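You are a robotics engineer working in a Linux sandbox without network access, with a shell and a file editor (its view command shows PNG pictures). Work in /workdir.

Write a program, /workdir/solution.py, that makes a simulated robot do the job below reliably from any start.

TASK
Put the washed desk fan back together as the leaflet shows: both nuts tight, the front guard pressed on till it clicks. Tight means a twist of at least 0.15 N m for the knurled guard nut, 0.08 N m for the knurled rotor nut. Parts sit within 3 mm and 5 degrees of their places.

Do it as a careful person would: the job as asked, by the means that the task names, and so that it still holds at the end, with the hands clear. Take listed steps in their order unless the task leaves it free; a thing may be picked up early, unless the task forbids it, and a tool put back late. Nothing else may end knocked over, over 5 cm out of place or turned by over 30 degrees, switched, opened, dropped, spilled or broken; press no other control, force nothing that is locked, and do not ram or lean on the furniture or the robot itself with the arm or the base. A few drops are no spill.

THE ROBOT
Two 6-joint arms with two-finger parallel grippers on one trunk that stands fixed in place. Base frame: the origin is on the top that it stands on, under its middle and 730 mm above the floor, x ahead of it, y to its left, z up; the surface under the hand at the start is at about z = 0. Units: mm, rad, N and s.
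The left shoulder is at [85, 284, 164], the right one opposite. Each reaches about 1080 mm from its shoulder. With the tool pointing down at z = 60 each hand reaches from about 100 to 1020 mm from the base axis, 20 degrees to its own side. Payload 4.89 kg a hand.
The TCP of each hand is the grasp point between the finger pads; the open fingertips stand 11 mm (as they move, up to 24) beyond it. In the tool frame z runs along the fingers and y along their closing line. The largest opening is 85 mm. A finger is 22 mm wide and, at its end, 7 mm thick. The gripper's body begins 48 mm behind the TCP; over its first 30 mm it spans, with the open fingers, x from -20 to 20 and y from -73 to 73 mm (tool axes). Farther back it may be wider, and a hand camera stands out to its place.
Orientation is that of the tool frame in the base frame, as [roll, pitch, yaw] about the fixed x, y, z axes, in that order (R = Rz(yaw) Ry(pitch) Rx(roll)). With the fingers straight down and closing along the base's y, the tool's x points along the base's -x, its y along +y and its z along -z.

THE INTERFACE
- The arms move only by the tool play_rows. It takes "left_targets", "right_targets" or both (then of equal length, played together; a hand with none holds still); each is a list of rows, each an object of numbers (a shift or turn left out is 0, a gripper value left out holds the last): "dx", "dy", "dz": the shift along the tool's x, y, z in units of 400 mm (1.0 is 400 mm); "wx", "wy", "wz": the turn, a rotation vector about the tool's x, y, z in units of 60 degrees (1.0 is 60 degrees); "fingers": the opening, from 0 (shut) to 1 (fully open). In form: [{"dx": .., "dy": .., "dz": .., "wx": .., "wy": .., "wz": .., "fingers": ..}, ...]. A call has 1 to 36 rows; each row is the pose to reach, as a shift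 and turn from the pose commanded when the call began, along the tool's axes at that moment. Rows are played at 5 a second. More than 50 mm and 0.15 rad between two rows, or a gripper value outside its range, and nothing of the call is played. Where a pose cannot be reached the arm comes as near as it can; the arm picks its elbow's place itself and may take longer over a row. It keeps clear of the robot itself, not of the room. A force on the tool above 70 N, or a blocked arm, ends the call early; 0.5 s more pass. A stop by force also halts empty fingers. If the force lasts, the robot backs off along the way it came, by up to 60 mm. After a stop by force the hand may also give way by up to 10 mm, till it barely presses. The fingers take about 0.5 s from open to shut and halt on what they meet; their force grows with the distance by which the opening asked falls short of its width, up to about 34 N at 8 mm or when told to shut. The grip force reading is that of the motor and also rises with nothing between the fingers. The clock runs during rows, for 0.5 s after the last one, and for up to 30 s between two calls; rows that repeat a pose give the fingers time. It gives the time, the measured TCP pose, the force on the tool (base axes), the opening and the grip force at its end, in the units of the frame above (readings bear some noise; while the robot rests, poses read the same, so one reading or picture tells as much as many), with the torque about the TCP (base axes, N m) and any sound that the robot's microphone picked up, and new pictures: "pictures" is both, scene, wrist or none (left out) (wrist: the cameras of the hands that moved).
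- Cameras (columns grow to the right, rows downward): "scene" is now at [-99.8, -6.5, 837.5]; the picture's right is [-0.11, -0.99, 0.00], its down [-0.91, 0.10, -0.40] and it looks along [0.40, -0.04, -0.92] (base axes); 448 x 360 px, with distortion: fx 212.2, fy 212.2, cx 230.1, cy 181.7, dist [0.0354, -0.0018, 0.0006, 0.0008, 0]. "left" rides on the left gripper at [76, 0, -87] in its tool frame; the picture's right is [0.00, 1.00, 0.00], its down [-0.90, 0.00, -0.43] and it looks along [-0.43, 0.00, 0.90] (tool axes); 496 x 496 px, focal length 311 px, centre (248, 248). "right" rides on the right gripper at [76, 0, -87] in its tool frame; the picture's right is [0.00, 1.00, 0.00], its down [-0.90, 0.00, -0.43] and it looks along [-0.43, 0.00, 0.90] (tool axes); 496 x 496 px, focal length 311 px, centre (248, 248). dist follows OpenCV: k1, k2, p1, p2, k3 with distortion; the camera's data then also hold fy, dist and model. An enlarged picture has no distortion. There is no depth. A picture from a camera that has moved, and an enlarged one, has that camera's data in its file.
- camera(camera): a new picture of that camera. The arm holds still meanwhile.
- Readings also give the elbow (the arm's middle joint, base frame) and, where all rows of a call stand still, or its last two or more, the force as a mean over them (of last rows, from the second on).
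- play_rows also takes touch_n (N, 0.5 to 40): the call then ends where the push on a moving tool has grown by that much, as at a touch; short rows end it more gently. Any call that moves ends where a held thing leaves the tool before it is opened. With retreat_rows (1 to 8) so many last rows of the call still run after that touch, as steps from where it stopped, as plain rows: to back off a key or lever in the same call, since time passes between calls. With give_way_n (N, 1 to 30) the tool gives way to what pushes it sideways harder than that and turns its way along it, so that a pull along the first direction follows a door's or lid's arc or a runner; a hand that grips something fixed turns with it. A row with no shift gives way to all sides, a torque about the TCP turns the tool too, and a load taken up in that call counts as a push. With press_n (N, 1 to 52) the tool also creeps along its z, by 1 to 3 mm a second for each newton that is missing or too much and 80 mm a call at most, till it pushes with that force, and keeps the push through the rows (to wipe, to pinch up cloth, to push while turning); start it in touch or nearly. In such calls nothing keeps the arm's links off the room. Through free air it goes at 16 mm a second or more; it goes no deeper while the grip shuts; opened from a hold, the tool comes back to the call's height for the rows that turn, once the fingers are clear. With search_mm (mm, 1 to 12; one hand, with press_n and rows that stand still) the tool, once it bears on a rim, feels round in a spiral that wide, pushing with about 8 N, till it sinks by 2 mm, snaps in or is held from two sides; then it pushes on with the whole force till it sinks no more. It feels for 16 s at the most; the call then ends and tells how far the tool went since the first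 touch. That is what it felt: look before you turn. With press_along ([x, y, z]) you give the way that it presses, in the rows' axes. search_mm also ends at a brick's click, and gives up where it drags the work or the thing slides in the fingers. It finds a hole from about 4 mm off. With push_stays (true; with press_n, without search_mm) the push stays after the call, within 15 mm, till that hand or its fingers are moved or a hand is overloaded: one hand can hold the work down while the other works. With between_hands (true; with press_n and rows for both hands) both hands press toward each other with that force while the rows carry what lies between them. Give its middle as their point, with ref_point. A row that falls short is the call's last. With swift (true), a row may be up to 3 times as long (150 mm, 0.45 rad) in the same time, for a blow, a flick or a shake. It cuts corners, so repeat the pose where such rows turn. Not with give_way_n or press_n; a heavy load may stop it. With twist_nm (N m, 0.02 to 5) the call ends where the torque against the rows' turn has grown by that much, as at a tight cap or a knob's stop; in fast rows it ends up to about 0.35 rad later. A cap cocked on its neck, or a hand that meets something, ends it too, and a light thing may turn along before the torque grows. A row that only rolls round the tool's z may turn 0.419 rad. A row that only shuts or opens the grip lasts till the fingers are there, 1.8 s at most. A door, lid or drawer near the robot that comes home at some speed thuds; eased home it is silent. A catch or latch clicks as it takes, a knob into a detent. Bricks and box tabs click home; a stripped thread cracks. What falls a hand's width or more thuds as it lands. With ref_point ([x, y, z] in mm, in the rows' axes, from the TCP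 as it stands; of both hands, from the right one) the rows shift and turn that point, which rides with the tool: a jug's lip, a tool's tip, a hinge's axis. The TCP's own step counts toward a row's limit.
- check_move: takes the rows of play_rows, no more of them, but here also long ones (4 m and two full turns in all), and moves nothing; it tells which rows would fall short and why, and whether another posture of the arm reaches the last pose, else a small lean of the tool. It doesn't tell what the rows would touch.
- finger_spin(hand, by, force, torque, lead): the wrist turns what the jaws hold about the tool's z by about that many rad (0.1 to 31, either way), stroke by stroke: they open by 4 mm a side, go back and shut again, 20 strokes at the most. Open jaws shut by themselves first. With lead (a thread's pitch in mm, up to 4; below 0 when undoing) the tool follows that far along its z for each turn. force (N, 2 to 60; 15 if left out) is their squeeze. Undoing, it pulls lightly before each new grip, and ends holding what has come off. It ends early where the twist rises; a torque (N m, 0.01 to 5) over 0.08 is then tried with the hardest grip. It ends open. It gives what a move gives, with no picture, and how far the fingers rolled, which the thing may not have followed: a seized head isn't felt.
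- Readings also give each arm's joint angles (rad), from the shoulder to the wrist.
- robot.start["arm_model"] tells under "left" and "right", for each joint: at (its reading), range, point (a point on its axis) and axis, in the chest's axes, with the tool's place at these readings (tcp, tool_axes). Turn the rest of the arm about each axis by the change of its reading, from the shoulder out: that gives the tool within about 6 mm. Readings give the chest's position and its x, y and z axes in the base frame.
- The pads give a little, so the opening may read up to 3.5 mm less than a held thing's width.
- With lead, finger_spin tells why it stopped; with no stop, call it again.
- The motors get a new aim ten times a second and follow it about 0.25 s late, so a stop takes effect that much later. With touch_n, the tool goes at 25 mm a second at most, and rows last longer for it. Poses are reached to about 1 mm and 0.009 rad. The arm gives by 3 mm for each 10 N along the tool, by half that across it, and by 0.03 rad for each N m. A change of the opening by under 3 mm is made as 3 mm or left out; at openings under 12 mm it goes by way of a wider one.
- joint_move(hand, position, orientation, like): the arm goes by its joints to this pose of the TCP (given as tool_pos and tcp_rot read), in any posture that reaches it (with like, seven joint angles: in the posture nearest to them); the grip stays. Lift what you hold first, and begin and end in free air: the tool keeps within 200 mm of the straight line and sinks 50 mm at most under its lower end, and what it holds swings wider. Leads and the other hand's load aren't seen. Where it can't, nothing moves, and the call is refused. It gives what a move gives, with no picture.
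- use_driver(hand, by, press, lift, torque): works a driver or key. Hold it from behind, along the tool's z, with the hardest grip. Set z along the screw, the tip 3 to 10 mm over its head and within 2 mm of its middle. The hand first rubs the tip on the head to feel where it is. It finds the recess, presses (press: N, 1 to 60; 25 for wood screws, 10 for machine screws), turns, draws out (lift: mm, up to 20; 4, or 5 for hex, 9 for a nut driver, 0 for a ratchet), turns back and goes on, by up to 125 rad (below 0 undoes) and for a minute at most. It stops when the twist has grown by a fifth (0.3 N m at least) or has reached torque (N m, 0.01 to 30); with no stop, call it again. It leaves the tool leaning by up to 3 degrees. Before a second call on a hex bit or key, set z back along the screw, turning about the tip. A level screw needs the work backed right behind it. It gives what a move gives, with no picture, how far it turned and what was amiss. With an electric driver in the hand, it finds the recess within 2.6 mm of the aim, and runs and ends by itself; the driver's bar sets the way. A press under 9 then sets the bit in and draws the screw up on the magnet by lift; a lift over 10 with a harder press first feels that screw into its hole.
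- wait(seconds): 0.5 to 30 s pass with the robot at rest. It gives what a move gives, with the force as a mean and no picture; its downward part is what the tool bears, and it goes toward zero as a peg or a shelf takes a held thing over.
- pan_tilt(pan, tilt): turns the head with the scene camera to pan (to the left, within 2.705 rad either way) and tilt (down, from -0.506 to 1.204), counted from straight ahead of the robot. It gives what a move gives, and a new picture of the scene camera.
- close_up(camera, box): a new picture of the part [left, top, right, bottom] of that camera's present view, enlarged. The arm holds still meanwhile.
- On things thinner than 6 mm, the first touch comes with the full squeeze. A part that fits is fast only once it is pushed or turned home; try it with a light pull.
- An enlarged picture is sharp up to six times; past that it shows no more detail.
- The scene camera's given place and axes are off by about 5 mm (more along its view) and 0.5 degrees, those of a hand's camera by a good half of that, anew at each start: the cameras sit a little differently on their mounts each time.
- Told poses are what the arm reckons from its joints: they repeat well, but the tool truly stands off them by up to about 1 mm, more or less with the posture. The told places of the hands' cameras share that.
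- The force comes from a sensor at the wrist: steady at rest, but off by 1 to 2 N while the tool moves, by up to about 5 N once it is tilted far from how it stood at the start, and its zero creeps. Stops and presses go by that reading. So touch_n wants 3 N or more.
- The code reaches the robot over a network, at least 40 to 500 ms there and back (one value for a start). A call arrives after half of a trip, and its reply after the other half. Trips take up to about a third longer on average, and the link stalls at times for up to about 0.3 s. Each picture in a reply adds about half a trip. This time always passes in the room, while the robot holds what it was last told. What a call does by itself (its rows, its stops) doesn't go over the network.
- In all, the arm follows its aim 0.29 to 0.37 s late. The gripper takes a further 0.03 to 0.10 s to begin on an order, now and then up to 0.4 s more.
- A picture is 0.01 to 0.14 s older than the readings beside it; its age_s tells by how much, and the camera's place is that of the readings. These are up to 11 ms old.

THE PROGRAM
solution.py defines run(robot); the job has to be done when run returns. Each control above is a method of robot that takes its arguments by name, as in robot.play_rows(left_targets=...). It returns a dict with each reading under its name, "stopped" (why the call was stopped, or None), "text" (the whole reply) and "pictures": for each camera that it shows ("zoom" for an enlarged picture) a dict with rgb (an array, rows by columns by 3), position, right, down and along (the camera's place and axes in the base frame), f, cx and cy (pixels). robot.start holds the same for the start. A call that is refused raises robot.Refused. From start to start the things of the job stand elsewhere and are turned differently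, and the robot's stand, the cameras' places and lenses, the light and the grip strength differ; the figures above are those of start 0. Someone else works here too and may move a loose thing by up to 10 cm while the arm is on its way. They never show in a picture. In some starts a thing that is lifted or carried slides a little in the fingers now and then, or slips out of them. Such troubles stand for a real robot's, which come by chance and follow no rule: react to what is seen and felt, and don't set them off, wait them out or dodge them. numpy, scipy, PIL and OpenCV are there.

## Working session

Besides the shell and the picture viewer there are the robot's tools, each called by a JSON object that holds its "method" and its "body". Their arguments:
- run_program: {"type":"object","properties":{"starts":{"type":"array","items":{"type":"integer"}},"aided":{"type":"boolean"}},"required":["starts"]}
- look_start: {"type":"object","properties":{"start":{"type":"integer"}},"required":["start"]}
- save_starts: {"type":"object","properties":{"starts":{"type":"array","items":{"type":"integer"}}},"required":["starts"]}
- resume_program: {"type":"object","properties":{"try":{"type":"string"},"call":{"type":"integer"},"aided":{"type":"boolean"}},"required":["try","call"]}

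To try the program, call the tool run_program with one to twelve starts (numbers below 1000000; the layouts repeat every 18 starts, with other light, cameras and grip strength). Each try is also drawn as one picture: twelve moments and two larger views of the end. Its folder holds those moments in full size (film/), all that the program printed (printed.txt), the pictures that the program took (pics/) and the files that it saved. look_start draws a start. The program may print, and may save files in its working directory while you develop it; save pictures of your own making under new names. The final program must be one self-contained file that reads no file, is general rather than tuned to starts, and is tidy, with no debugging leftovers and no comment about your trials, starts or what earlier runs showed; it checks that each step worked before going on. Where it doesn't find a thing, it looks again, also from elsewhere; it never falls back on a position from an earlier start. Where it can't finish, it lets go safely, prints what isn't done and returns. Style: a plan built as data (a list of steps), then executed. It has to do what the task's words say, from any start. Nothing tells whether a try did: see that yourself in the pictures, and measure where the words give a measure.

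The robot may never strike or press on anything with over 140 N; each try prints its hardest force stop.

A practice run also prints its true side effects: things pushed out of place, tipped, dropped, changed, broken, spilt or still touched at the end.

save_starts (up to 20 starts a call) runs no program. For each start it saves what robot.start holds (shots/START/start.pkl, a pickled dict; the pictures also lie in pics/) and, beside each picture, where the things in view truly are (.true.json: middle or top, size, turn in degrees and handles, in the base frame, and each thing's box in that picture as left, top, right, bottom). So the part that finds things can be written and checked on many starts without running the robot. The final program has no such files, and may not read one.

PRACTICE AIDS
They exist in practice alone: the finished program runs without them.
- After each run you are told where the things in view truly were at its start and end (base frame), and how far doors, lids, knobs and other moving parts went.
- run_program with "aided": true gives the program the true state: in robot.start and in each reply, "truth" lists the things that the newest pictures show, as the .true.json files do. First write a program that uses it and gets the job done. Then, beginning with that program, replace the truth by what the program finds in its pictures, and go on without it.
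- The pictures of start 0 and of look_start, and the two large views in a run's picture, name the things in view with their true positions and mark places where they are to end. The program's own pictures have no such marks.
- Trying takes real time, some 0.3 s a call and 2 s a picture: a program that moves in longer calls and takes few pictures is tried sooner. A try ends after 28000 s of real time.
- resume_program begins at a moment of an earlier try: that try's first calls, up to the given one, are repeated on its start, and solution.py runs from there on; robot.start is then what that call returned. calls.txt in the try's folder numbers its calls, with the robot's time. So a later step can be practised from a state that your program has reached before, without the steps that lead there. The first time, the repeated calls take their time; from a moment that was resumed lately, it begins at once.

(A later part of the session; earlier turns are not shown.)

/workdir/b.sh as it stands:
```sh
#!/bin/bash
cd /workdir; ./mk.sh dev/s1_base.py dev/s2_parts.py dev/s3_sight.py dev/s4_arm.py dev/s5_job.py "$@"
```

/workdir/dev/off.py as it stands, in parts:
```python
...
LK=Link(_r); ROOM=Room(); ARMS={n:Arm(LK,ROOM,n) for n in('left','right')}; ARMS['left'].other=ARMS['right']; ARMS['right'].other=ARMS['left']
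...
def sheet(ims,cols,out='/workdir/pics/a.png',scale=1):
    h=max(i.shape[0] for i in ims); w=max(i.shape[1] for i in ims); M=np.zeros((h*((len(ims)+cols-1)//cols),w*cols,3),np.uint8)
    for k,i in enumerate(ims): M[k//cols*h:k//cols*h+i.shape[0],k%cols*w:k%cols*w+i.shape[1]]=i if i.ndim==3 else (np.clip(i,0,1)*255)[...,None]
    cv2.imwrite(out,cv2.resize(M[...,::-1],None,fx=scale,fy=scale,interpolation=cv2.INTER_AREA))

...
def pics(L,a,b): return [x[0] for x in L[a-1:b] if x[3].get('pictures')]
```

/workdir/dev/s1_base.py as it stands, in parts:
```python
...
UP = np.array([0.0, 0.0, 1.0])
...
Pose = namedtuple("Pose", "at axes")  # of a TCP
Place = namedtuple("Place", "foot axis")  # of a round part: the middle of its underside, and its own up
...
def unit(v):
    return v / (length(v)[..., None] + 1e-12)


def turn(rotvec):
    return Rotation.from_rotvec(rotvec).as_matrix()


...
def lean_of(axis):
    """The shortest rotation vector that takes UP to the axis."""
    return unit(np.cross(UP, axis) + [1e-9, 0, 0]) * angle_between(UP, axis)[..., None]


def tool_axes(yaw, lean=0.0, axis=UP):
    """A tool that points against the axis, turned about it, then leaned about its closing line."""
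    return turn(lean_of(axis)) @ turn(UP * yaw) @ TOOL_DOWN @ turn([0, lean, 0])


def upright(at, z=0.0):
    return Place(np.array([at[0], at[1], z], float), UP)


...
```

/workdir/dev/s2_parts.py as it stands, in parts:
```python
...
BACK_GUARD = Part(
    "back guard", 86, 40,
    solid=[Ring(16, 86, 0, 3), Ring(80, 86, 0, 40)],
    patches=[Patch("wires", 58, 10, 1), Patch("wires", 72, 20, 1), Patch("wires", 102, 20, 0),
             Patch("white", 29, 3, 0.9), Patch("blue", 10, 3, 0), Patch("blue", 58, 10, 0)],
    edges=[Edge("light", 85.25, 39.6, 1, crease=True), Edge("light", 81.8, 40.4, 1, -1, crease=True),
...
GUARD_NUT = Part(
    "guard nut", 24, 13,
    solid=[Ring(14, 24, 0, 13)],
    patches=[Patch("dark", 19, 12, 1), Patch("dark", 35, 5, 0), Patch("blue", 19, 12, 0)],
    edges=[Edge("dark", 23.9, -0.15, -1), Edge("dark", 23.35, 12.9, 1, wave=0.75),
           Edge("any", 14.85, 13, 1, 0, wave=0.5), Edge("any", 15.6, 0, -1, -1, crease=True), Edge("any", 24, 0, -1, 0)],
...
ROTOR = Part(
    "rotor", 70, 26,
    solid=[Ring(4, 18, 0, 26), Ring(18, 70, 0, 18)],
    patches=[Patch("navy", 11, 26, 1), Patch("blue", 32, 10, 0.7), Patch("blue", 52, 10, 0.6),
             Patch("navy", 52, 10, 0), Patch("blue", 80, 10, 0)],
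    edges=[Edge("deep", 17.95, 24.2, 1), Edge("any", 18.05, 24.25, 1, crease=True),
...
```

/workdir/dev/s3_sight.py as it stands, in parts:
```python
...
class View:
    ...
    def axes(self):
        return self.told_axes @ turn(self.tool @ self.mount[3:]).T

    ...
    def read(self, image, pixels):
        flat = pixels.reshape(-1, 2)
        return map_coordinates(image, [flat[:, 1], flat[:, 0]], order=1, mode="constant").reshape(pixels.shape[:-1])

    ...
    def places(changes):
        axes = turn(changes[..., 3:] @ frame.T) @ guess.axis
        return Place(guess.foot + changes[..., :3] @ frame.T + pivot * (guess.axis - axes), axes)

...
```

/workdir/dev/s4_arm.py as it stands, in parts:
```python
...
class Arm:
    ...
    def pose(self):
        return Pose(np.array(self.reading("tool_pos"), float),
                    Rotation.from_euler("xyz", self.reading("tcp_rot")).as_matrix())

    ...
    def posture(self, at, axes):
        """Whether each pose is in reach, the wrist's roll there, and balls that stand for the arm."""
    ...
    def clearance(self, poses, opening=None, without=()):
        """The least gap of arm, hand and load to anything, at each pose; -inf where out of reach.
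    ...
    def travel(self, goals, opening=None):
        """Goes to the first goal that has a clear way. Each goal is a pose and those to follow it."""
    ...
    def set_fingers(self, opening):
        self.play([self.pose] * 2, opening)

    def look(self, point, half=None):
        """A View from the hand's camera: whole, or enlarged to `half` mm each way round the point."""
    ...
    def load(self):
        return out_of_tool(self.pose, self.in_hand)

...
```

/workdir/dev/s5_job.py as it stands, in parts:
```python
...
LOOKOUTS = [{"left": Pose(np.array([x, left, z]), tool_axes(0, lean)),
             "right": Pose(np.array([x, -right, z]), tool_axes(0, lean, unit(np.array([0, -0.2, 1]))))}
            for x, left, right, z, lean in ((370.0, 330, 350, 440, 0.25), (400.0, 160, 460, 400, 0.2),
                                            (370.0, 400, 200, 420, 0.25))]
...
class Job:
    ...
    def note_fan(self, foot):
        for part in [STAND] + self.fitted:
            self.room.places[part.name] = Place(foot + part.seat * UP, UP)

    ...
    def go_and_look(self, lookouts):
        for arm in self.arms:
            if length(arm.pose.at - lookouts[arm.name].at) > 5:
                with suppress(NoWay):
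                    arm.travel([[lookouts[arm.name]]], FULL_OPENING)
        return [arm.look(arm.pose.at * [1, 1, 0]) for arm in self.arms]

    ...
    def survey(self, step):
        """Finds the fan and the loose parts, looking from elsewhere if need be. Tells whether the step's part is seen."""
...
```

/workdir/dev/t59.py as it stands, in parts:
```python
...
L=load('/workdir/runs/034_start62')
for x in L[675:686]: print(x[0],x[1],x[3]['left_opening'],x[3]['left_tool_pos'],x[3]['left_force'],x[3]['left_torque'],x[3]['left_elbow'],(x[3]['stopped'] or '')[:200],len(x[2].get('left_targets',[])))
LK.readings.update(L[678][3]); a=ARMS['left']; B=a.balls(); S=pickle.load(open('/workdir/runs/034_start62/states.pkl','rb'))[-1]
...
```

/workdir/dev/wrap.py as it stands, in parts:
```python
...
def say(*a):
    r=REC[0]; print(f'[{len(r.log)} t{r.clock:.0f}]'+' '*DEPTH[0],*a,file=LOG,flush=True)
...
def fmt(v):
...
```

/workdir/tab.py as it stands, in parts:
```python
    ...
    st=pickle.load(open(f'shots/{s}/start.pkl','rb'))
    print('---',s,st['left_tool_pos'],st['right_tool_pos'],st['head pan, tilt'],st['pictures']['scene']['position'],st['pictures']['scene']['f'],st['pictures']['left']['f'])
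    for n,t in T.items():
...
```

```bash
cd /workdir && ls runs/036_start87/pics | head -8; cat runs/036_start87/pics/$(ls runs/036_start87/pics | grep json | sed -n 200p); echo; awk '{printf "%s:%d:%s ", $1,$2,substr($4,1,2)}' runs/036_start87/calls.txt | tr ' ' '\n' | sed -n 170,470p | tr '\n' ' '; cat runs/036_start87/printed.txt | head -30
```

```text
000_left.json
000_left.png
000_right.json
000_right.png
000_scene.json
000_scene.png
005_left.json
005_left.png
{"position": [417.3, -63.4, 293.2], "right": [-0.825, -0.5651, 0.0012], "down": [-0.509, 0.7439, 0.4331], "along": [-0.2456, 0.3566, -0.9014], "f": 819.8, "cx": 250.6, "cy": 245.4, "age_s": 0.034}
170:175:cl 171:177:pl 172:177:cl 173:180:pl 174:181:pl 175:181:cl 176:182:ch 177:186:pl 178:187:pl 179:187:cl 180:188:pl 181:192:pl 182:192:cl 183:193:pl 184:194:pl 185:196:pl 186:198:pl 187:198:cl 188:199:pl 189:202:pl 190:203:pl 191:204:pl 192:205:pl 193:234:fi 194:235:pl 195:265:fi 196:266:pl 197:267:pl 198:268:pl 199:269:pl 200:299:fi 201:300:pl 202:329:fi 203:330:pl 204:331:pl 205:361:fi 206:362:pl 207:363:pl 208:364:pl 209:365:pl 210:395:fi 211:396:pl 212:408:fi 213:410:pl 214:411:pl 215:419:pl 216:421:pl 217:422:pl 218:423:pl 219:424:pl 220:426:pl 221:426:ch 222:429:pl 223:429:cl 224:429:ch 225:434:pl 226:436:pl 227:436:cl 228:437:ch 229:440:pl 230:441:pl 231:441:ca 232:441:ca 233:442:cl 234:442:cl 235:443:cl 236:443:cl 237:445:cl 238:445:cl 239:446:cl 240:446:cl 241:447:ch 242:453:pl 243:453:cl 244:453:cl 245:453:ch 246:459:pl 247:460:pl 248:460:cl 249:460:cl 250:463:pl 251:464:ch 252:468:pl 253:469:pl 254:469:cl 255:471:pl 256:471:cl 257:473:pl 258:474:pl 259:476:pl 260:477:pl 261:477:cl 262:478:ch 263:483:pl 264:483:ch 265:484:pl 266:486:pl 267:487:pl 268:487:ch 269:490:pl 270:490:ca 271:490:ca 272:491:cl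 273:491:cl 274:492:cl 275:492:cl 276:493:cl 277:494:cl 278:495:cl 279:495:cl 280:497:pl 281:498:ch 282:503:pl 283:503:cl 284:503:cl 285:504:ch 286:509:pl 287:510:pl 288:510:cl 289:511:cl 290:513:pl 291:514:ch 292:517:pl 293:518:pl 294:518:cl 295:519:ch 296:520:pl 297:520:cl 298:523:pl 299:524:pl 300:524:ch 301:525:pl 302:525:cl 303:528:pl 304:530:pl 305:530:ch 306:531:pl 307:531:cl 308:532:ch 309:533:pl 310:533:cl 311:536:pl 312:536:cl 313:538:pl 314:539:pl 315:540:pl 316:542:pl 317:543:pl 318:543:cl 319:544:ch 320:547:pl 321:547:cl 322:549:pl 323:550:pl 324:551:cl 325:552:pl 326:553:pl 327:554:pl 328:556:pl 329:556:cl 330:558:pl 331:559:pl 332:561:pl 333:561:cl 334:566:pl 335:567:pl 336:568:pl 337:569:cl 338:571:pl 339:571:cl 340:572:pl 341:573:pl 342:574:pl 343:576:pl 344:576:cl 345:578:pl 346:579:pl 347:581:pl 348:581:cl 349:588:pl 350:589:pl 351:590:pl 352:590:cl 353:593:pl 354:593:ch 355:595:pl 356:596:pl 357:597:ch 358:601:pl 359:601:cl 360:603:pl 361:605:pl 362:606:pl 363:607:pl 364:608:pl 365:609:pl 366:611:pl 367:611:ch 368:616:pl 369:618:pl 370:618:ca 371:618:ca 372:619:cl 373:619:cl 374:620:cl 375:620:cl 376:621:cl 377:622:cl 378:623:cl 379:623:cl 380:624:cl 381:626:pl 382:626:ch 383:631:pl 384:631:cl 385:632:cl 386:632:ch 387:637:pl 388:639:pl 389:639:cl 390:639:cl 391:642:pl 392:642:ch 393:645:pl 394:645:cl 395:648:pl 396:650:pl 397:650:ch 398:651:pl 399:651:cl 400:652:ch 401:653:pl 402:653:cl 403:656:pl 404:656:cl 405:658:pl 406:659:pl 407:660:pl 408:662:pl 409:664:pl 410:664:ch 411:665:pl 412:666:pl 413:667:pl 414:667:ch 415:672:pl 416:672:ca 417:672:ca 418:673:cl 419:673:cl 420:674:cl 421:674:cl 422:675:cl 423:676:cl 424:677:cl 425:678:cl 426:678:cl 427:680:pl 428:680:ch 429:686:pl 430:686:cl 431:686:cl 432:686:ch 433:692:pl 434:693:pl 435:693:cl 436:694:cl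 437:696:pl 438:696:ch 439:700:pl 440:700:cl 441:703:pl 442:704:pl 443:704:ch 444:707:pl 445:707:cl 446:708:ch 447:709:pl 448:709:cl 449:712:pl 450:714:pl 451:714:ch 452:715:pl 453:715:cl 454:716:ch 455:717:pl 456:717:cl 457:720:pl 458:722:pl 459:722:ch 460:723:pl 461:723:cl 462:724:ch 463:725:pl 464:726:pl 465:728:pl 466:728:ch 467:733:pl 468:733:ca 469:733:ca 470:734:cl rotor: the rotor left the fingers
rotor: the rotor does not go on
rotor: the rotor left the fingers
rotor: the fingers do not get round the rotor
rotor: the fingers do not get round the rotor
rotor: the rotor left the fingers
rotor: the fingers do not get round the rotor
rotor: the fingers do not get round the rotor
rotor: the fingers do not get round the rotor
rotor: the fingers do not get round the rotor
rotor: the fingers do not get round the rotor
rotor: the fingers do not get round the rotor
rotor: the rotor does not go on
rotor: the rotor does not go on
rotor: the rotor does not go on
Not done: rotor, rotor nut, front guard
```

```bash
cd /workdir && cat > dev/mt.py <<'E'
import sys,glob,cv2,numpy as np,os
run=sys.argv[1]; ns=[]
for a in sys.argv[2].split(','):
    if '-' in a: lo,hi=map(int,a.split('-')); ns+=list(range(lo,hi+1))
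    else: ns.append(int(a))
fs=[f for f in glob.glob(f'/workdir/runs/{run}/pics/*.png') if int(os.path.basename(f).split('_')[0]) in ns]
fs.sort(key=lambda f:int(os.path.basename(f).split('_')[0]))
S=int(sys.argv[3]) if len(sys.argv)>3 else 220; cols=int(sys.argv[4]) if len(sys.argv)>4 else 6
M=np.zeros((S*((len(fs)+cols-1)//cols),S*cols,3),np.uint8)
for k,f in enumerate(fs):
    im=cv2.resize(cv2.imread(f),(S,S),interpolation=cv2.INTER_AREA); cv2.putText(im,os.path.basename(f)[:-4],(3,14),0,.45,(0,255,255),1); M[k//cols*S:k//cols*S+S,k%cols*S:k%cols*S+S]=im
cv2.imwrite('/workdir/pics/a.png',M); print(len(fs))
E
python3 dev/mt.py 036_start87 254,256,261,294,297,302,307,310,312,318,321,324,329,333,337,339,344,348,352,359,394,399,402,404 220 6
```

```text
4
```

View /workdir/pics/a.png

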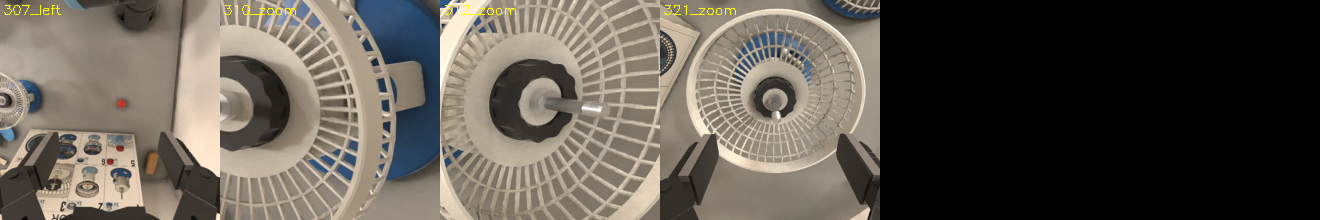

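```bash
cd /workdir && cat > dev/mt.py <<'E'
import sys,glob,cv2,numpy as np,os
run=sys.argv[1]; ns=[]
for a in sys.argv[2].split(','):
    if '-' in a: lo,hi=map(int,a.split('-')); ns+=list(range(lo,hi+1))
    else: ns.append(int(a))
calls=[int(l.split()[0]) for l in open(f'/workdir/runs/{run}/calls.txt') if l.split()[3] in('camera','close_up','pan_tilt')]
fs=[f for f in glob.glob(f'/workdir/runs/{run}/pics/*.png') if not os.path.basename(f).startswith('000')]
fs.sort(key=lambda f:int(os.path.basename(f).split('_')[0])); print(len(calls),len(fs))
fs=[(c,f) for c,f in zip(calls,fs) if c in ns]
S=int(sys.argv[3]) if len(sys.argv)>3 else 220; cols=int(sys.argv[4]) if len(sys.argv)>4 else 6
M=np.zeros((S*((len(fs)+cols-1)//cols),S*cols,3),np.uint8)
for k,(c,f) in enumerate(fs):
    im=cv2.resize(cv2.imread(f),(S,S),interpolation=cv2.INTER_AREA); cv2.putText(im,f'{c} '+os.path.basename(f)[:-4],(3,14),0,.45,(0,255,255),1); M[k//cols*S:k//cols*S+S,k%cols*S:k%cols*S+S]=im
cv2.imwrite('/workdir/pics/a.png',M); print(len(fs))
E
python3 dev/mt.py 036_start87 254,256,261,294,297,302,307,310,312,318,321,324,329,333,337,339,344,348,352,359,394,399,402,404 220 6
```

```text
446 446
24
```

View /workdir/pics/a.png

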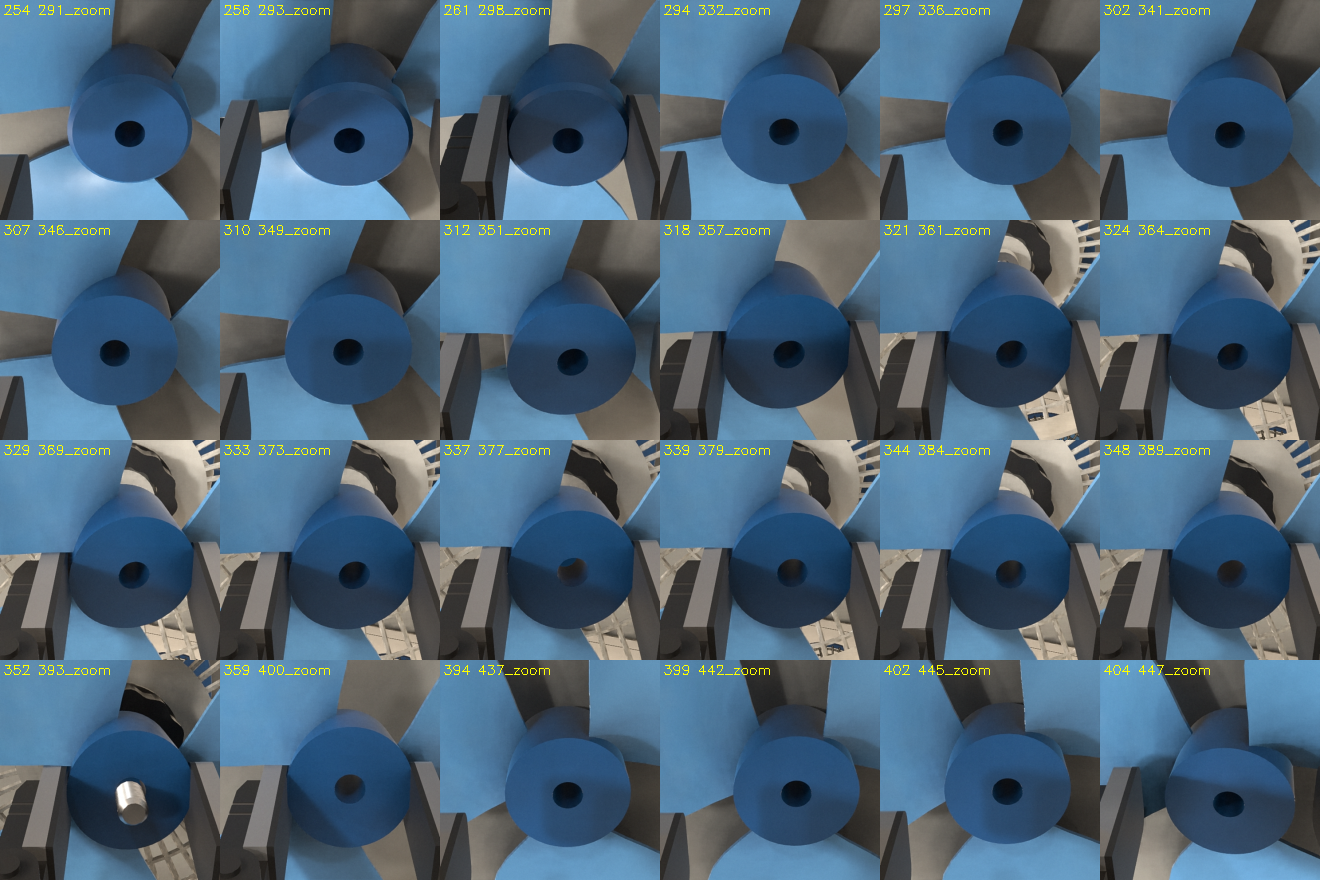

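```bash
cd /workdir && python3 dev/mt.py 036_start87 231,232,270,271,370,371 430 3; python3 - <<'E'
import json,glob
for n in (298,332):
    print(n,json.load(open(glob.glob(f'/workdir/runs/036_start87/pics/{n}_*.json')[0])))
E
```

```text
446 446
6
298 {'position': [294.6, -393.9, 163.5], 'right': [0.7319, 0.6814, 0.0013], 'down': [0.6155, -0.662, 0.4275], 'along': [0.2923, -0.3121, -0.904], 'f': 975.5, 'cx': 248.0, 'cy': 106.7, 'age_s': 0.025}
332 {'position': [441.8, -116.3, 157.7], 'right': [0.0764, 0.997, 0.0028], 'down': [0.9, -0.0702, 0.4302], 'along': [0.4292, -0.0303, -0.9027], 'f': 1167.6, 'cx': 251.8, 'cy': 199.2, 'age_s': 0.041}
```

View /workdir/pics/a.png

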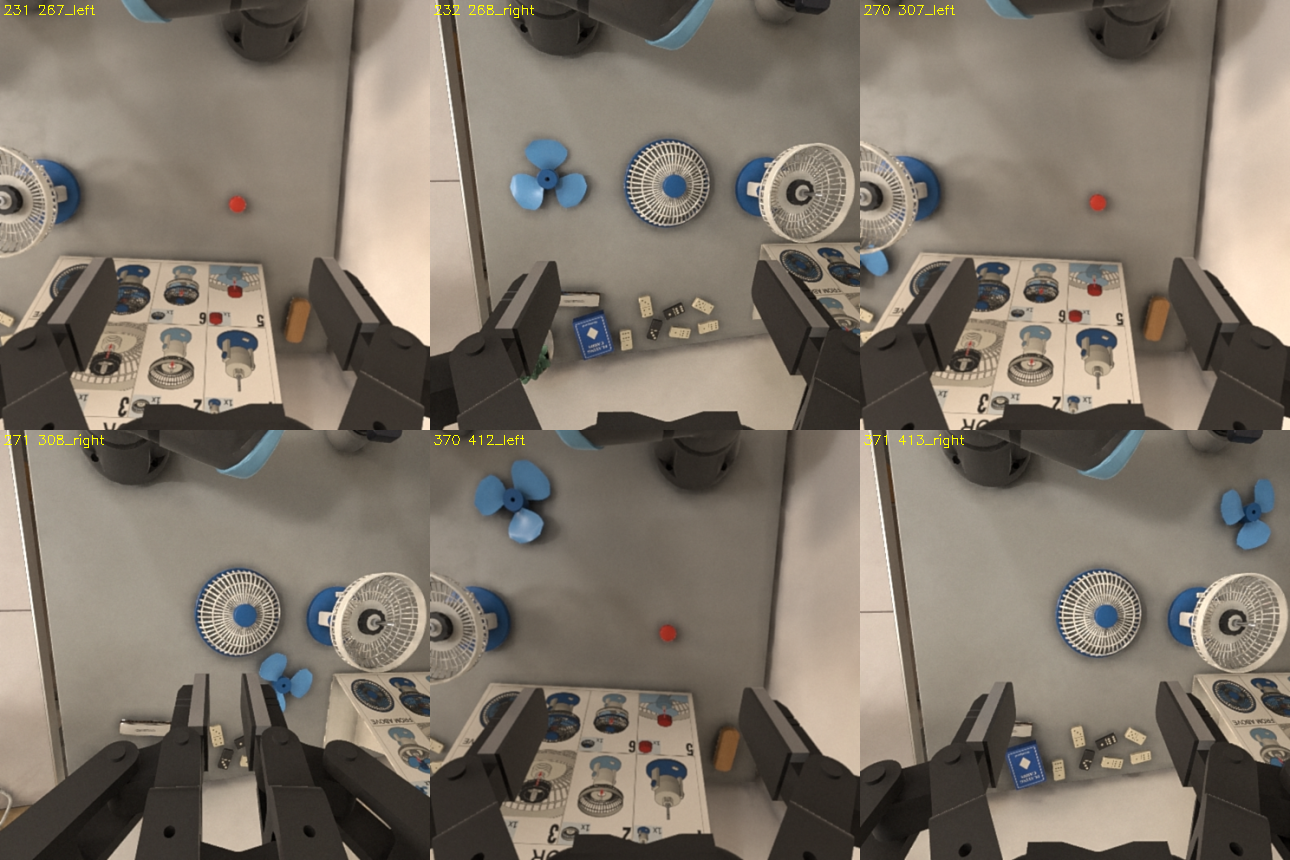

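```bash
cd /workdir && cat dev/res.py; cat dev/t58.py; cat dev/ed.py; cat mk.sh; sed -n 262,272p runs/036_start87/calls.txt; grep -n "STATE\|DROP\|^.*! attempt" runs/035_start71/trace.txt runs/035_start74/trace.txt runs/035_start75/trace.txt runs/035_start78/trace.txt | cut -c1-150 | awk -F: '{print $1,$3,$4}' | sed 's/runs.035_//; s/.trace.txt//' | grep -A1 DROP | grep -v '^--'
```

```text
import sys,pickle,os
d='/workdir/runs/'+sys.argv[1]; S=pickle.load(open(d+'/states.pkl','rb'))[int(sys.argv[2])]
open('/workdir/dev/state.py','w').write(f"""
STATE=pickle.loads({pickle.dumps(S)!r}); OFFSET[0]=STATE['call']; _init=Job.__init__
def init(j,robot):
    S=STATE; robot.start=dict(S['readings'],**robot.start); _init(j,robot)
    j.room.places={{n:Place(*p) for n,p in S['places'].items()}}; j.room.leaflet=S['leaflet'] and Pose(*S['leaflet']); j.room.left_wall=S['wall']
    j.fitted=[PARTS[n] for n in S['fitted']]; j.mislaid=[PARTS[n] for n in S['mislaid']]; j.homes=S['homes']; j.link.sounds=S['sounds']
    for a,m in zip(j.arms,S['mounts']): a.mount[:]=m
Job.__init__=init
""")
os.system('/workdir/b.sh dev/wrap.py dev/state.py '+' '.join(sys.argv[3:])); print('resume',sys.argv[1],'call',S['call'],S['step'])
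exec(open('/workdir/dev/off.py').read())
def state(run,k):
    S=pickle.load(open(f'/workdir/runs/{run}/states.pkl','rb'))[k]
    r=Rb(); r.start=S['readings']; j=Job(r); j.room.places={n:Place(*p) for n,p in S['places'].items()}; j.room.leaflet=Pose(*S['leaflet']); j.room.left_wall=S['wall']; j.fitted=[PARTS[n] for n in S['fitted']]; j.homes=S['homes']
    return j
if __name__=='__main__':
  for run,ns in (('034_start62',(679,684,689)),('032_start58',(213,218)),('032_start65',(328,338,343))):
    L=pickle.load(open(f'/workdir/runs/{run}/log.pkl','rb')); T={}
    for n in ns:
        for e in L[:n]: T.update(truth(e)); LK.readings.update(e[3])
        arm=ARMS['left']; B=arm.balls()[-len(hand_balls(50)):]; f=tplace(T['back guard']); g=gap_to_part(B[:,:3],BACK_GUARD,f)-B[:,3]; k=g.argmin()
        print(run,n,g[k].round(1),hand_balls(50)[k],(B[k,:3]-f.foot).round(),arm.reading('force'),arm.reading('torque'))
  for run,k,name in (('034_start62',3,'guard nut'),('034_start63',6,'rotor nut'),('034_start65',6,'rotor nut'),('034_start69',6,'rotor nut'),('034_start68',4,'guard nut')):
    j=state(run,k); p=j.room.places[name]; print(run,p.foot-j.fan,p.axis,[[(round(c),round(np.degrees(angle_between(o.axes[:,2],-UP)))) for c,o,_ in j.grasps(a,PARTS[name],p)[:4]] for a in j.arms],list(j.room.places))
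def sub(p,pairs):
    s=open(p).read()
    for a,b in pairs:
        if isinstance(a,tuple):
            i=s.index(a[0]); j=s.index(a[1],i); s=s[:i]+b+s[j:]
        else:
            assert s.count(a)==1,(p,a,s.count(a)); s=s.replace(a,b)
    open(p,'w').write(s)
#!/bin/bash
cd /workdir; cat "$@" > solution.py; python3 -m py_compile solution.py
262 478.3 s check_move
263 483.6 s play_rows
264 483.7 s check_move
265 484.8 s play_rows
266 486.1 s play_rows
267 487.4 s play_rows
268 487.5 s check_move
269 490.4 s play_rows
270 490.5 s camera
271 490.7 s camera
272 491.1 s close_up
start71 [83 t83]     DROP over back guard [  7.   46.7 185.5] 
start71 [85 t86] ! attempt forced drop over 
start71 [296 t533]     DROP over rotor [ 57.2 -87.2 186.5] 
start71 [297 t535] ! attempt forced drop over 
start71 [550 t1101]     DROP over front guard [  1.1  -0.3 194.2] 
start71 [552 t1104] ! attempt forced drop over 
start74 [86 t96]     DROP over back guard [  0.6   0.4 187. ] 
start74 [88 t99] ! attempt forced drop over 
start74 [317 t612]     DROP over rotor [ 53.  -87.5 186. ] 
start74 [318 t614] ! attempt forced drop over 
start74 [505 t1071]     DROP over front guard [  0.2  -0.7 195.3] 
start74 [507 t1074] ! attempt forced drop over 
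start75 [84 t80]     DROP over back guard [ 22.5  39.6 187.5] 
start75 [86 t83] ! attempt forced drop over 
start75 [314 t540]     DROP over rotor [ 41.  -34.7 187.9] 
start75 [315 t542] ! attempt forced drop over 
start78 [85 t114]     DROP over back guard [ 14.2  40.  187.6] 
start78 [87 t118] ! attempt forced drop over 
start78 [299 t652]     DROP over rotor [ -0.6  -0.3 187.3] 
start78 [300 t654] ! attempt forced drop over 
start78 [526 t1208]     DROP over front guard [ 27.8 -44.7 195. ] 
start78 [528 t1212] ! attempt forced drop over 
```

```bash
cd /workdir && python3 - <<'E'
import pickle
s=pickle.load(open('shots/0/start.pkl','rb'))
open('dev/st87.py','w').write(f"""
BASE={ {k:s[k] for k in ('arm_model','chest position')}!r}; OFFSET[0]=269; _init=Job.__init__
def init(j,robot):
    robot.start=dict(BASE,**robot.start); _init(j,robot)
    j.fitted=[BACK_GUARD,GUARD_NUT]; j.note_fan(np.array([372.,-8,0])); j.homes={{p.name:np.array([341.,-449,0]) for p in (BACK_GUARD,GUARD_NUT,ROTOR)}}; j.mislaid=[BACK_GUARD,GUARD_NUT,ROTOR]
    j.arms[0].mount[0]=j.arms[1].mount[0]=1e-6
Job.__init__=init
""")
E
cat > dev/x1.py <<'E'

def follow(j,plan):
    a=j.arms[1]; a.set_fingers(85); j.survey(plan[2]); j.learn_camera
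    p=j.room.places['rotor']; say('rotor',fmt(p))
    for yaw in (-1.6,-.8,0,.8,1.6,2.4):
        for lean in (0,):
            try: a.travel([[Pose(p.foot+z*UP,tool_axes(yaw,lean))] for z in (75,100,130)],85)
            except NoWay: continue
            a.look(p.foot+15*UP,85); a.look(p.foot+15*UP,36)
Job.follow=follow
E
./b.sh dev/wrap.py dev/st87.py dev/x1.py
```

```text
(no output)
```

{"method": "resume_program", "body": {"try": "036_start87", "call": 269, "aided": true}}

```text
start 87: the program ran to its end; ended at 519 s after 38 calls; force stops 0; side effects: none; picture: runs/038_start87/film.png
truly, at the start (base frame, mm): desk fan stand middle [380.0, -6.0, 83.0], turned -89.0 degrees; white back guard middle [335.0, 210.0, 20.0], turned -92.0 degrees; fan rotor middle [341.0, -449.0, 13.0], turned 180.0 degrees; knurled guard nut middle [198.0, 329.0, 7.0], turned -61.0 degrees; knurled rotor nut middle [399.0, 378.0, 10.0], turned -102.0 degrees; blue front guard middle [363.0, -219.0, 30.0], turned -103.0 degrees; leaflet middle [613.0, 216.0, 133.0], turned -93.0 degrees; harmonica middle [590.0, -415.0, 11.0], turned -98.0 degrees; pack of cards middle [680.0, -380.0, 10.0], turned -78.0 degrees; succulent middle [675.0, -500.0, 53.0], turned -90.0 degrees; domino middle [630.0, -265.0, 4.0], turned 10.0 degrees; domino middle [705.0, -310.0, 4.0], turned 5.0 degrees; domino middle [690.0, -245.0, 4.0], turned -20.0 degrees; domino middle [650.0, -200.0, 4.0], turned -69.0 degrees; stand fan plug middle [749.0, -690.0, 190.0], turned -90.0 degrees; domino middle [705.0, -185.0, 4.0], turned -104.0 degrees
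truly, at the end (base frame, mm): desk fan stand middle [374.0, -1.0, 83.0], turned -89.0 degrees; white back guard middle [375.0, -1.0, 125.0], turned -124.0 degrees; fan rotor middle [511.0, -126.0, 13.0], turned -152.0 degrees; knurled guard nut middle [374.0, -1.0, 114.0], turned -103.0 degrees; knurled rotor nut middle [399.0, 378.0, 10.0], turned -102.0 degrees; blue front guard middle [363.0, -219.0, 30.0], turned -103.0 degrees; domino middle [645.0, -130.0, 4.0], turned -122.0 degrees; domino middle [700.0, -115.0, 4.0], turned -82.0 degrees; harmonica middle [590.0, -415.0, 11.0], turned -98.0 degrees; pack of cards middle [680.0, -380.0, 10.0], turned -78.0 degrees; leaflet middle [613.0, 216.0, 133.0], turned -93.0 degrees; succulent middle [675.0, -500.0, 53.0], turned -90.0 degrees
Not done: rotor, rotor nut, front guard
sim time 519.0 calls 38
```

```bash
cd /workdir && cat runs/038_start87/trace.txt | cut -c1-170 | tail -22; cat > dev/t60.py <<'E'
exec(open('/workdir/dev/off.py').read())
L=load('/workdir/runs/038_start87'); ns=pics(L,1,99)[-12:]; print(ns)
sheet([cv2.resize(L[n-1][3]['pictures']['zoom']['rgb'],(330,330),interpolation=cv2.INTER_AREA) for n in ns],4)
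E
python3 dev/t60.py
```

```text
[1 t492] > survey rotor
[5 t493]  < find_surroundings [523.3 209.4  -0. ] wall 574.0 
[7 t493]   < find_near stand [374.   -4.5   0. ] 0.0deg s0.79 d0.31 T[374.  -1.   0.] tilt 0 yaw -89.0
[7 t493]  < refit stand [374.   -4.5   0. ] 0.0deg s0.79  d0.31 T[374.  -1.   0.] tilt 0 yaw -89.0 
[9 t493]   < find_near stand [371.7  -3.4   0. ] 0.0deg s0.29 d0.56 T[374.  -1.   0.] tilt 0 yaw -89.0
[9 t493]  < refit stand [371.7  -3.4   0. ] 0.0deg s0.29  d0.56 T[374.  -1.   0.] tilt 0 yaw -89.0 
[10 t493]   < find_near rotor [ 516.9 -115.9    0. ] 0.0deg s0.38 d0.59 T[ 516.9 -122.9   13. ] tilt 180 yaw -152.0
[10 t493]  < refit rotor [ 516.9 -115.9    0. ] 0.0deg s0.38  d0.59 T[ 516.9 -122.9   13. ] tilt 180 yaw -152.0 
[11 t493]   < find_near rotor [ 518.5 -114.6    0. ] 0.0deg s0.69 d0.22 T[ 516.9 -122.9   13. ] tilt 180 yaw -152.0
[11 t493]  < refit rotor [ 518.5 -114.6    0. ] 0.0deg s0.69  d0.22 T[ 516.9 -122.9   13. ] tilt 180 yaw -152.0 
[12 t493]   < find_near rotor nut [399.  376.2   0. ] 0.0deg s0.94 d0.10 T[399. 378.   0.] tilt 0 yaw -102.0
[12 t493]  < refit rotor nut [399.  376.2   0. ] 0.0deg s0.94  d0.10 T[399. 378.   0.] tilt 0 yaw -102.0 
[14 t493]   < find_near front guard [ 362.  -214.1    0. ] 0.0deg s0.67 d0.19 T[ 363. -219.    0.] tilt 0 yaw -103.0
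[14 t493]  < refit front guard [ 362.  -214.1    0. ] 0.0deg s0.67  d0.19 T[ 363. -219.    0.] tilt 0 yaw -103.0 
[14 t493] rotor [ 518.5 -114.6    0. ] 0.0deg
[16 t504] < travel right [ 518.5 -114.6   75. ] lean 0 yaw -92 
[20 t507] < travel right [ 518.5 -114.6   75. ] lean 0 yaw -46 
[24 t511] < travel right [ 518.5 -114.6   75. ] lean 0 yaw -0 
[28 t513] < travel right [ 518.5 -114.6   75. ] lean 0 yaw 46 
[32 t516] < travel right [ 518.5 -114.6   75. ] lean 0 yaw 92 
[36 t519] < travel right [ 518.5 -114.6   75. ] lean 0 yaw 138 
[17, 18, 21, 22, 25, 26, 29, 30, 33, 34, 37, 38]
```

View /workdir/pics/a.png

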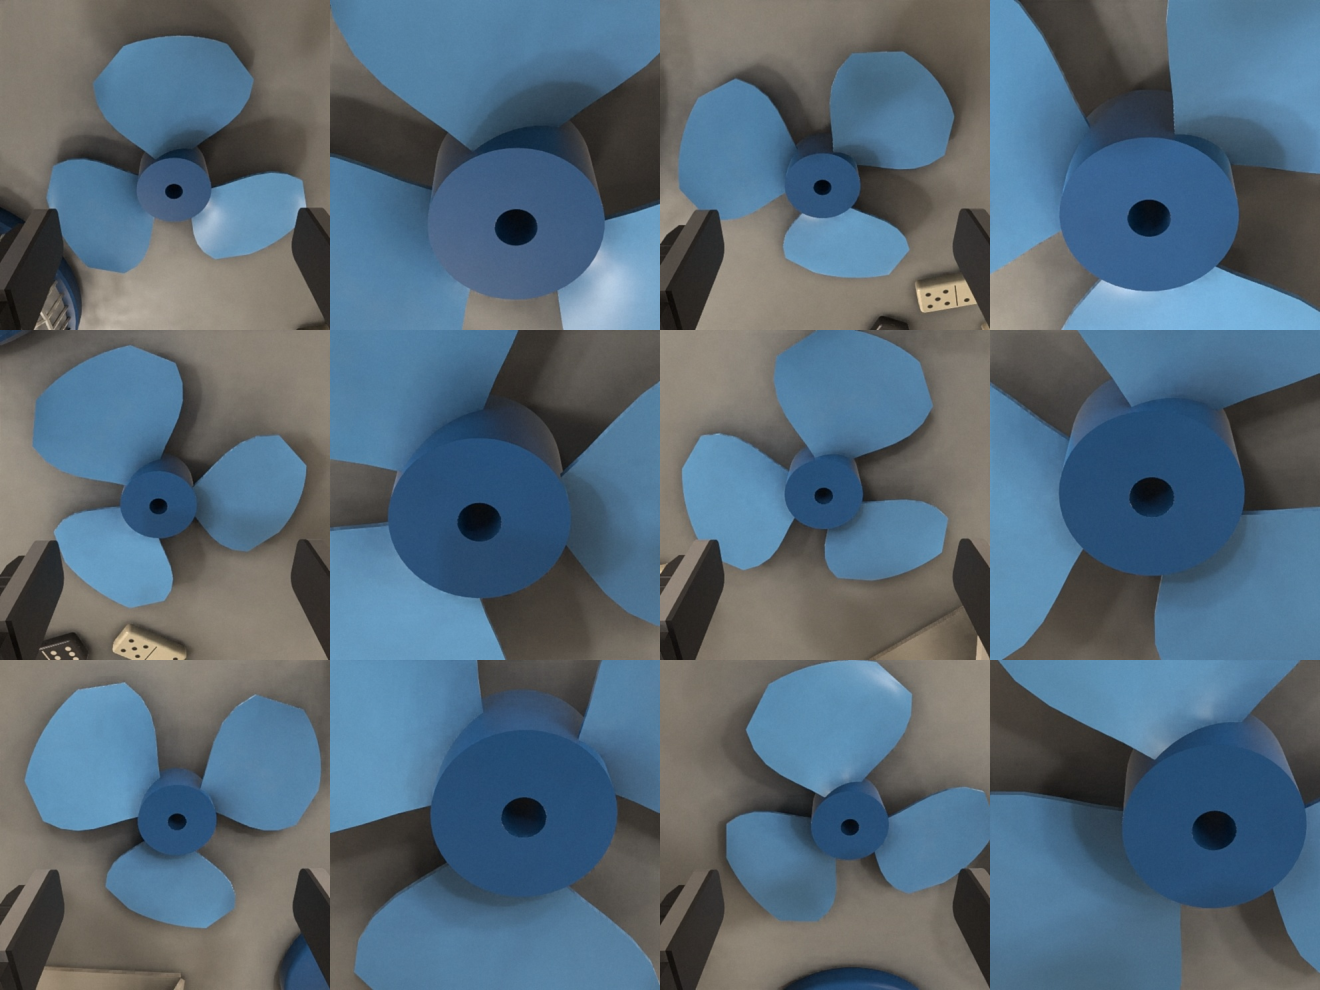

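```bash
cd /workdir && cat dev/dry.py; cat > dev/t61.py <<'E'
exec(open('/workdir/dev/off.py').read())
ROOM.left_wall=526; ROOM.leaflet=Pose(np.array([365.,260,0]),np.eye(3))
ROOM.places={'stand':upright([260,60]),'back guard':upright([260,60],105)}
far={'left_tool_pos':[370,330,440],'left_tcp_rot':[3.14,0,3.14],'right_tool_pos':[370,-350,440],'right_tcp_rot':[3.14,0,3.14]}
LK.readings.update(far)
for a in ARMS.values(): a.balls=lambda:np.array([[0,0,2000.,1]])
Y=np.arange(8)*np.pi/4
res={}
for name,a in ARMS.items():
  for sign in (1,-1):
    keys=list(product(range(200,451,50),range(-300,301,50),(200,250,300,350,400),range(0,360,20),(0,15,30,45)))
    P=[]
    for x,y,z,az,el in keys:
        e,b=np.radians(el),np.radians(az); ax=np.array([np.cos(e)*np.cos(b),np.cos(e)*np.sin(b),np.sin(e)])*sign
        P.append((np.array([x,y,z])+ax*30,turn(lean_of(ax))))
    at=np.repeat([p[0] for p in P],3,0); axes=np.array([p[1]@t for p in P for t in (tool_axes(0),tool_axes(2.1),tool_axes(4.2))])
    ok=a.posture(at,axes)[0]; c=np.full(len(at),-99.)
    idx=np.flatnonzero(ok); c[idx]=a.clearance([Pose(at[k],axes[k]) for k in idx],50)
    res[name,sign]=np.sort(c.reshape(-1,3),axis=1)[:,1]
for g,t in (('right','left'),('left','right')):
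    m=np.minimum(res[g,-1],res[t,1]); print('giver',g)
    for z in (200,250,300,350,400):
        ks=[k for k in np.argsort(-m) if keys[k][2]==z and m[k]>15]; print(z,len(ks),[(keys[k][:2]+keys[k][3:],int(m[k])) for k in ks[:7]])
E
time python3 dev/t61.py
```

```text
exec(open('/workdir/dev/off.py').read())
from multiprocessing import Pool
LAY=pickle.load(open('/workdir/dev/layouts.pkl','rb'))
def dry(args):
    lay,seed=args; rnd=np.random.default_rng(seed*100+lay); D=LAY[lay]; log=[]
    r=Rb(); r.start=pickle.load(open(f'/workdir/shots/{lay}/start.pkl','rb')); job=Job(r); R=job.link.readings
    job.room.leaflet=Pose(*D['leaflet']); job.room.left_wall=D['wall']
    job.room.places={n:Place(f.copy(),UP) for n,f in D['places'].items()}
    if seed:
        for n in rnd.permutation(list(PARTS)[1:])[:3]:
            for _ in range(30):
                f=job.room.places[n].foot+np.r_[rnd.uniform(-75,75,2),0]
                if job.room.gap(skin(PARTS[n],Place(f,UP)),[n]).min()>3 and min(length(f[:2]-a.shoulder[:2]) for a in job.arms)>80+PARTS[n].radius and length(f[:2])>60+PARTS[n].radius: job.room.places[n]=Place(f,UP); break
    def play(self,poses,opening=None,**o):
        R[self.name+'_tool_pos']=poses[-1].at; R[self.name+'_tcp_rot']=Rotation.from_matrix(poses[-1].axes).as_euler('xyz')
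        if opening is not None: R[self.name+'_opening']=opening or cur[0].grip.width
        return False
    Arm.play=play; Arm.can_follow=lambda s,p:True; Arm.views_of=lambda s,p,pl:[1]; Arm.look=lambda s,*a:1; Arm.measure_load=lambda s:None; Arm.press=lambda s,**k:None
    Job.look_again=lambda s,*a:0
    G=globals(); G['find_near']=lambda v,p,g,*a:Fit(g,1); G['fit_edges']=lambda v,e,g,*a,**k:Fit(g,1); G['mismatch']=lambda v,m,o,f:0*o[:,0]
    Job.survey=lambda s,step:bool(s.go_and_look(LOOKOUTS[0]))
    Job.lower=lambda s,a,p:a.slide(a.bringing(s.fan+p.rest*UP)) or True
    det=DET
    def detours(self,f,l,c):
        t=time.process_time(); got=False
        for x in det(self,f,l,c): got=True; log.append(f'detour{len(x)}({time.process_time()-t:.0f}s)'); yield x
        log.append(f'nodetour({time.process_time()-t:.0f}s)')
    Arm.detours=detours
    def trav(self,goals,opening=None):
        try: return TRAV(self,goals,opening)
        except NoWay: log.append(f'NOWAY[{self.name} {self.pose.at.round()}->{goals[0][0].at.round() if goals else None}]'); raise
    Arm.travel=trav
    cur=[None]; t=time.process_time()
    def fasten(job,arm,step): job.release(arm,step.part,Place(job.fan+step.part.seat*UP,UP))
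    for step in PLAN:
        cur[0]=step.part; log.append('|'+step.part.name[:7])
        try: job.attempt(step._replace(fasten=fasten))
        except Trouble as e: log.append('FAIL '+str(e)); break
    job.let_go()
    return f'{lay} {seed} cpu{time.process_time()-t:.0f} '+' '.join(log)
DET=Arm.detours; TRAV=Arm.travel
if __name__=='__main__':
    seeds=eval(sys.argv[1]); lays=eval(sys.argv[2]) if len(sys.argv)>2 else sorted(LAY)
    with Pool(os.cpu_count()) as p:
        for l in p.imap(dry,[(l,s) for s in seeds for l in lays]):
            if len(sys.argv)>3 or 'NOWAY' in l or 'FAIL' in l or 'detour' in l: print(l,flush=True)
giver right
200 2 [((250, -100, 100, 15), 18), ((250, -50, 120, 15), 16)]
250 55 [((350, -300, 100, 30), 56), ((300, -150, 100, 30), 56), ((350, -250, 100, 30), 56), ((350, -150, 80, 30), 56), ((250, -150, 120, 30), 53), ((250, -50, 120, 15), 49), ((350, -200, 100, 30), 48)]
300 147 [((300, -150, 100, 15), 71), ((350, -150, 100, 15), 67), ((350, -300, 100, 30), 65), ((400, -200, 80, 30), 65), ((350, -150, 80, 30), 62), ((350, -250, 100, 30), 60), ((350, -300, 100, 15), 54)]
350 178 [((350, -250, 100, 15), 85), ((350, -200, 100, 15), 77), ((350, -300, 100, 15), 77), ((350, -150, 100, 15), 67), ((350, -300, 100, 30), 67), ((250, -100, 120, 0), 66), ((400, -200, 80, 30), 65)]
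400 193 [((350, -300, 100, 15), 90), ((350, -250, 100, 15), 85), ((300, -150, 100, 0), 84), ((300, -300, 100, 0), 80), ((300, -250, 100, 0), 79), ((350, -200, 100, 15), 77), ((350, -150, 100, 0), 76)]
giver left
200 3 [((200, -50, 120, 15), 21), ((350, 0, 80, 15), 17), ((350, -50, 80, 15), 15)]
250 29 [((200, -50, 120, 30), 43), ((350, 0, 80, 30), 39), ((250, 0, 100, 15), 35), ((200, -50, 120, 15), 34), ((300, 0, 100, 15), 30), ((200, 0, 120, 15), 30), ((200, -50, 120, 0), 27)]
300 69 [((200, 0, 120, 15), 46), ((200, -50, 120, 30), 44), ((200, -50, 120, 15), 44), ((200, -50, 120, 45), 43), ((200, 0, 120, 30), 41), ((250, 0, 100, 30), 41), ((350, 0, 80, 30), 39)]
350 107 [((250, -100, 300, 0), 66), ((200, -100, 280, 0), 56), ((200, 0, 120, 45), 54), ((300, -300, 300, 0), 53), ((300, -100, 300, 0), 50), ((250, 50, 240, 15), 50), ((250, 0, 100, 45), 50)]
400 155 [((300, -150, 280, 0), 84), ((300, -300, 280, 0), 80), ((300, -250, 280, 0), 79), ((350, -150, 280, 0), 76), ((300, -200, 280, 0), 74), ((250, -150, 280, 0), 73), ((250, 50, 100, 45), 67)]
real	0m32.044s
user	0m31.624s
sys	0m0.608s
```

```bash
cd /workdir && for s in 71 74 75 78; do echo $s; awk '/DROP over (front|rotor)/{d=$0} /STATE/&&d{print substr(d,1,40),$0; d=""}' runs/035_start$s/trace.txt | sed 's/  */ /g'; done; cat > dev/x2.py <<'E'

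def follow(j,plan):
    a=j.arms[1]; a.set_fingers(85); j.overview=j.go_and_look(LOOKOUTS[0]); t=REC[0].T['front guard']; say(t)
    p=np.array(t['centre'][:2]+[0.]); j.room.places['front guard']=Place(p+59*UP,-UP)
    for arm in j.arms: arm.look(p+30*UP,120)
    for yaw in (-1.6,0,1.6):
        try: a.travel([[Pose(p+z*UP,tool_axes(yaw,0))] for z in (130,160,220)],85)
        except NoWay: continue
        a.look(p+30*UP,120); a.look(p+59*UP+88*a.pose.axes[:,0],20); a.look(p+59*UP+88*unit(a.pose.axes[:,0]+a.pose.axes[:,1]),20)
Job.follow=follow
E
```

```text
71
[296 t533] DROP over rotor [ 57.2 -8 [303 t542] STATE 4
[550 t1101] DROP over front guard [ [558 t1112] STATE 8
74
[317 t612] DROP over rotor [ 53. -8 [324 t622] STATE 4
[505 t1071] DROP over front guard [ [513 t1083] STATE 7
75
[314 t540] DROP over rotor [ 41. -3 [322 t551] STATE 4
78
[299 t652] DROP over rotor [ -0.6 - [307 t664] STATE 4
[526 t1208] DROP over front guard [ [535 t1222] STATE 7
```

```bash
cd /workdir && python3 dev/res.py 035_start74 7 dev/x2.py
```

```text
resume 035_start74 call 513 front guard
```

{"method": "resume_program", "body": {"try": "035_start74", "call": 513, "aided": true}}

```text
start 74: the program ran to its end; ended at 1101 s after 20 calls; force stops 0; side effects: none; picture: runs/039_start74/film.png
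truly, at the start (base frame, mm): desk fan stand middle [323.0, 64.0, 83.0], turned -90.0 degrees; white back guard middle [290.0, 245.0, 20.0], turned -87.0 degrees; fan rotor middle [382.0, -373.0, 13.0], turned -24.0 degrees; knurled rotor nut middle [370.0, 433.0, 10.0], turned -60.0 degrees; blue front guard middle [328.0, -142.0, 30.0], turned -114.0 degrees; leaflet middle [525.0, 265.0, 133.0], turned -89.0 degrees; domino middle [595.0, -80.0, 4.0], turned -122.0 degrees; domino middle [600.0, -150.0, 4.0], turned -69.0 degrees; domino middle [655.0, -135.0, 4.0], turned -104.0 degrees; domino middle [580.0, -215.0, 4.0], turned 10.0 degrees; domino middle [650.0, -65.0, 4.0], turned -82.0 degrees; domino middle [640.0, -195.0, 4.0], turned -20.0 degrees; domino middle [655.0, -260.0, 4.0], turned 5.0 degrees; nail brush middle [595.0, 555.0, 17.0], turned -10.0 degrees; pack of cards middle [630.0, -330.0, 10.0], turned -78.0 degrees; harmonica middle [540.0, -365.0, 11.0], turned -98.0 degrees
truly, at the end (base frame, mm): desk fan stand middle [320.0, 69.0, 83.0], turned -90.0 degrees; white back guard middle [320.0, 69.0, 125.0], turned 169.0 degrees; fan rotor middle [324.0, 75.0, 140.0], turned 53.0 degrees; knurled guard nut middle [320.0, 69.0, 114.0], turned -80.0 degrees; knurled rotor nut middle [320.0, 69.0, 163.0], turned -120.0 degrees; blue front guard middle [370.0, -194.0, 30.0], turned 124.0 degrees; domino middle [600.0, -150.0, 4.0], turned -69.0 degrees; domino middle [595.0, -80.0, 4.0], turned -122.0 degrees; domino middle [640.0, -195.0, 4.0], turned -20.0 degrees; domino middle [655.0, -135.0, 4.0], turned -104.0 degrees; domino middle [650.0, -65.0, 4.0], turned -82.0 degrees; succulent middle [625.0, -450.0, 53.0], turned -90.0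 degrees; leaflet middle [525.0, 265.0, 133.0], turned -89.0 degrees
Not done: front guard
sim time 1100.4 calls 20
```

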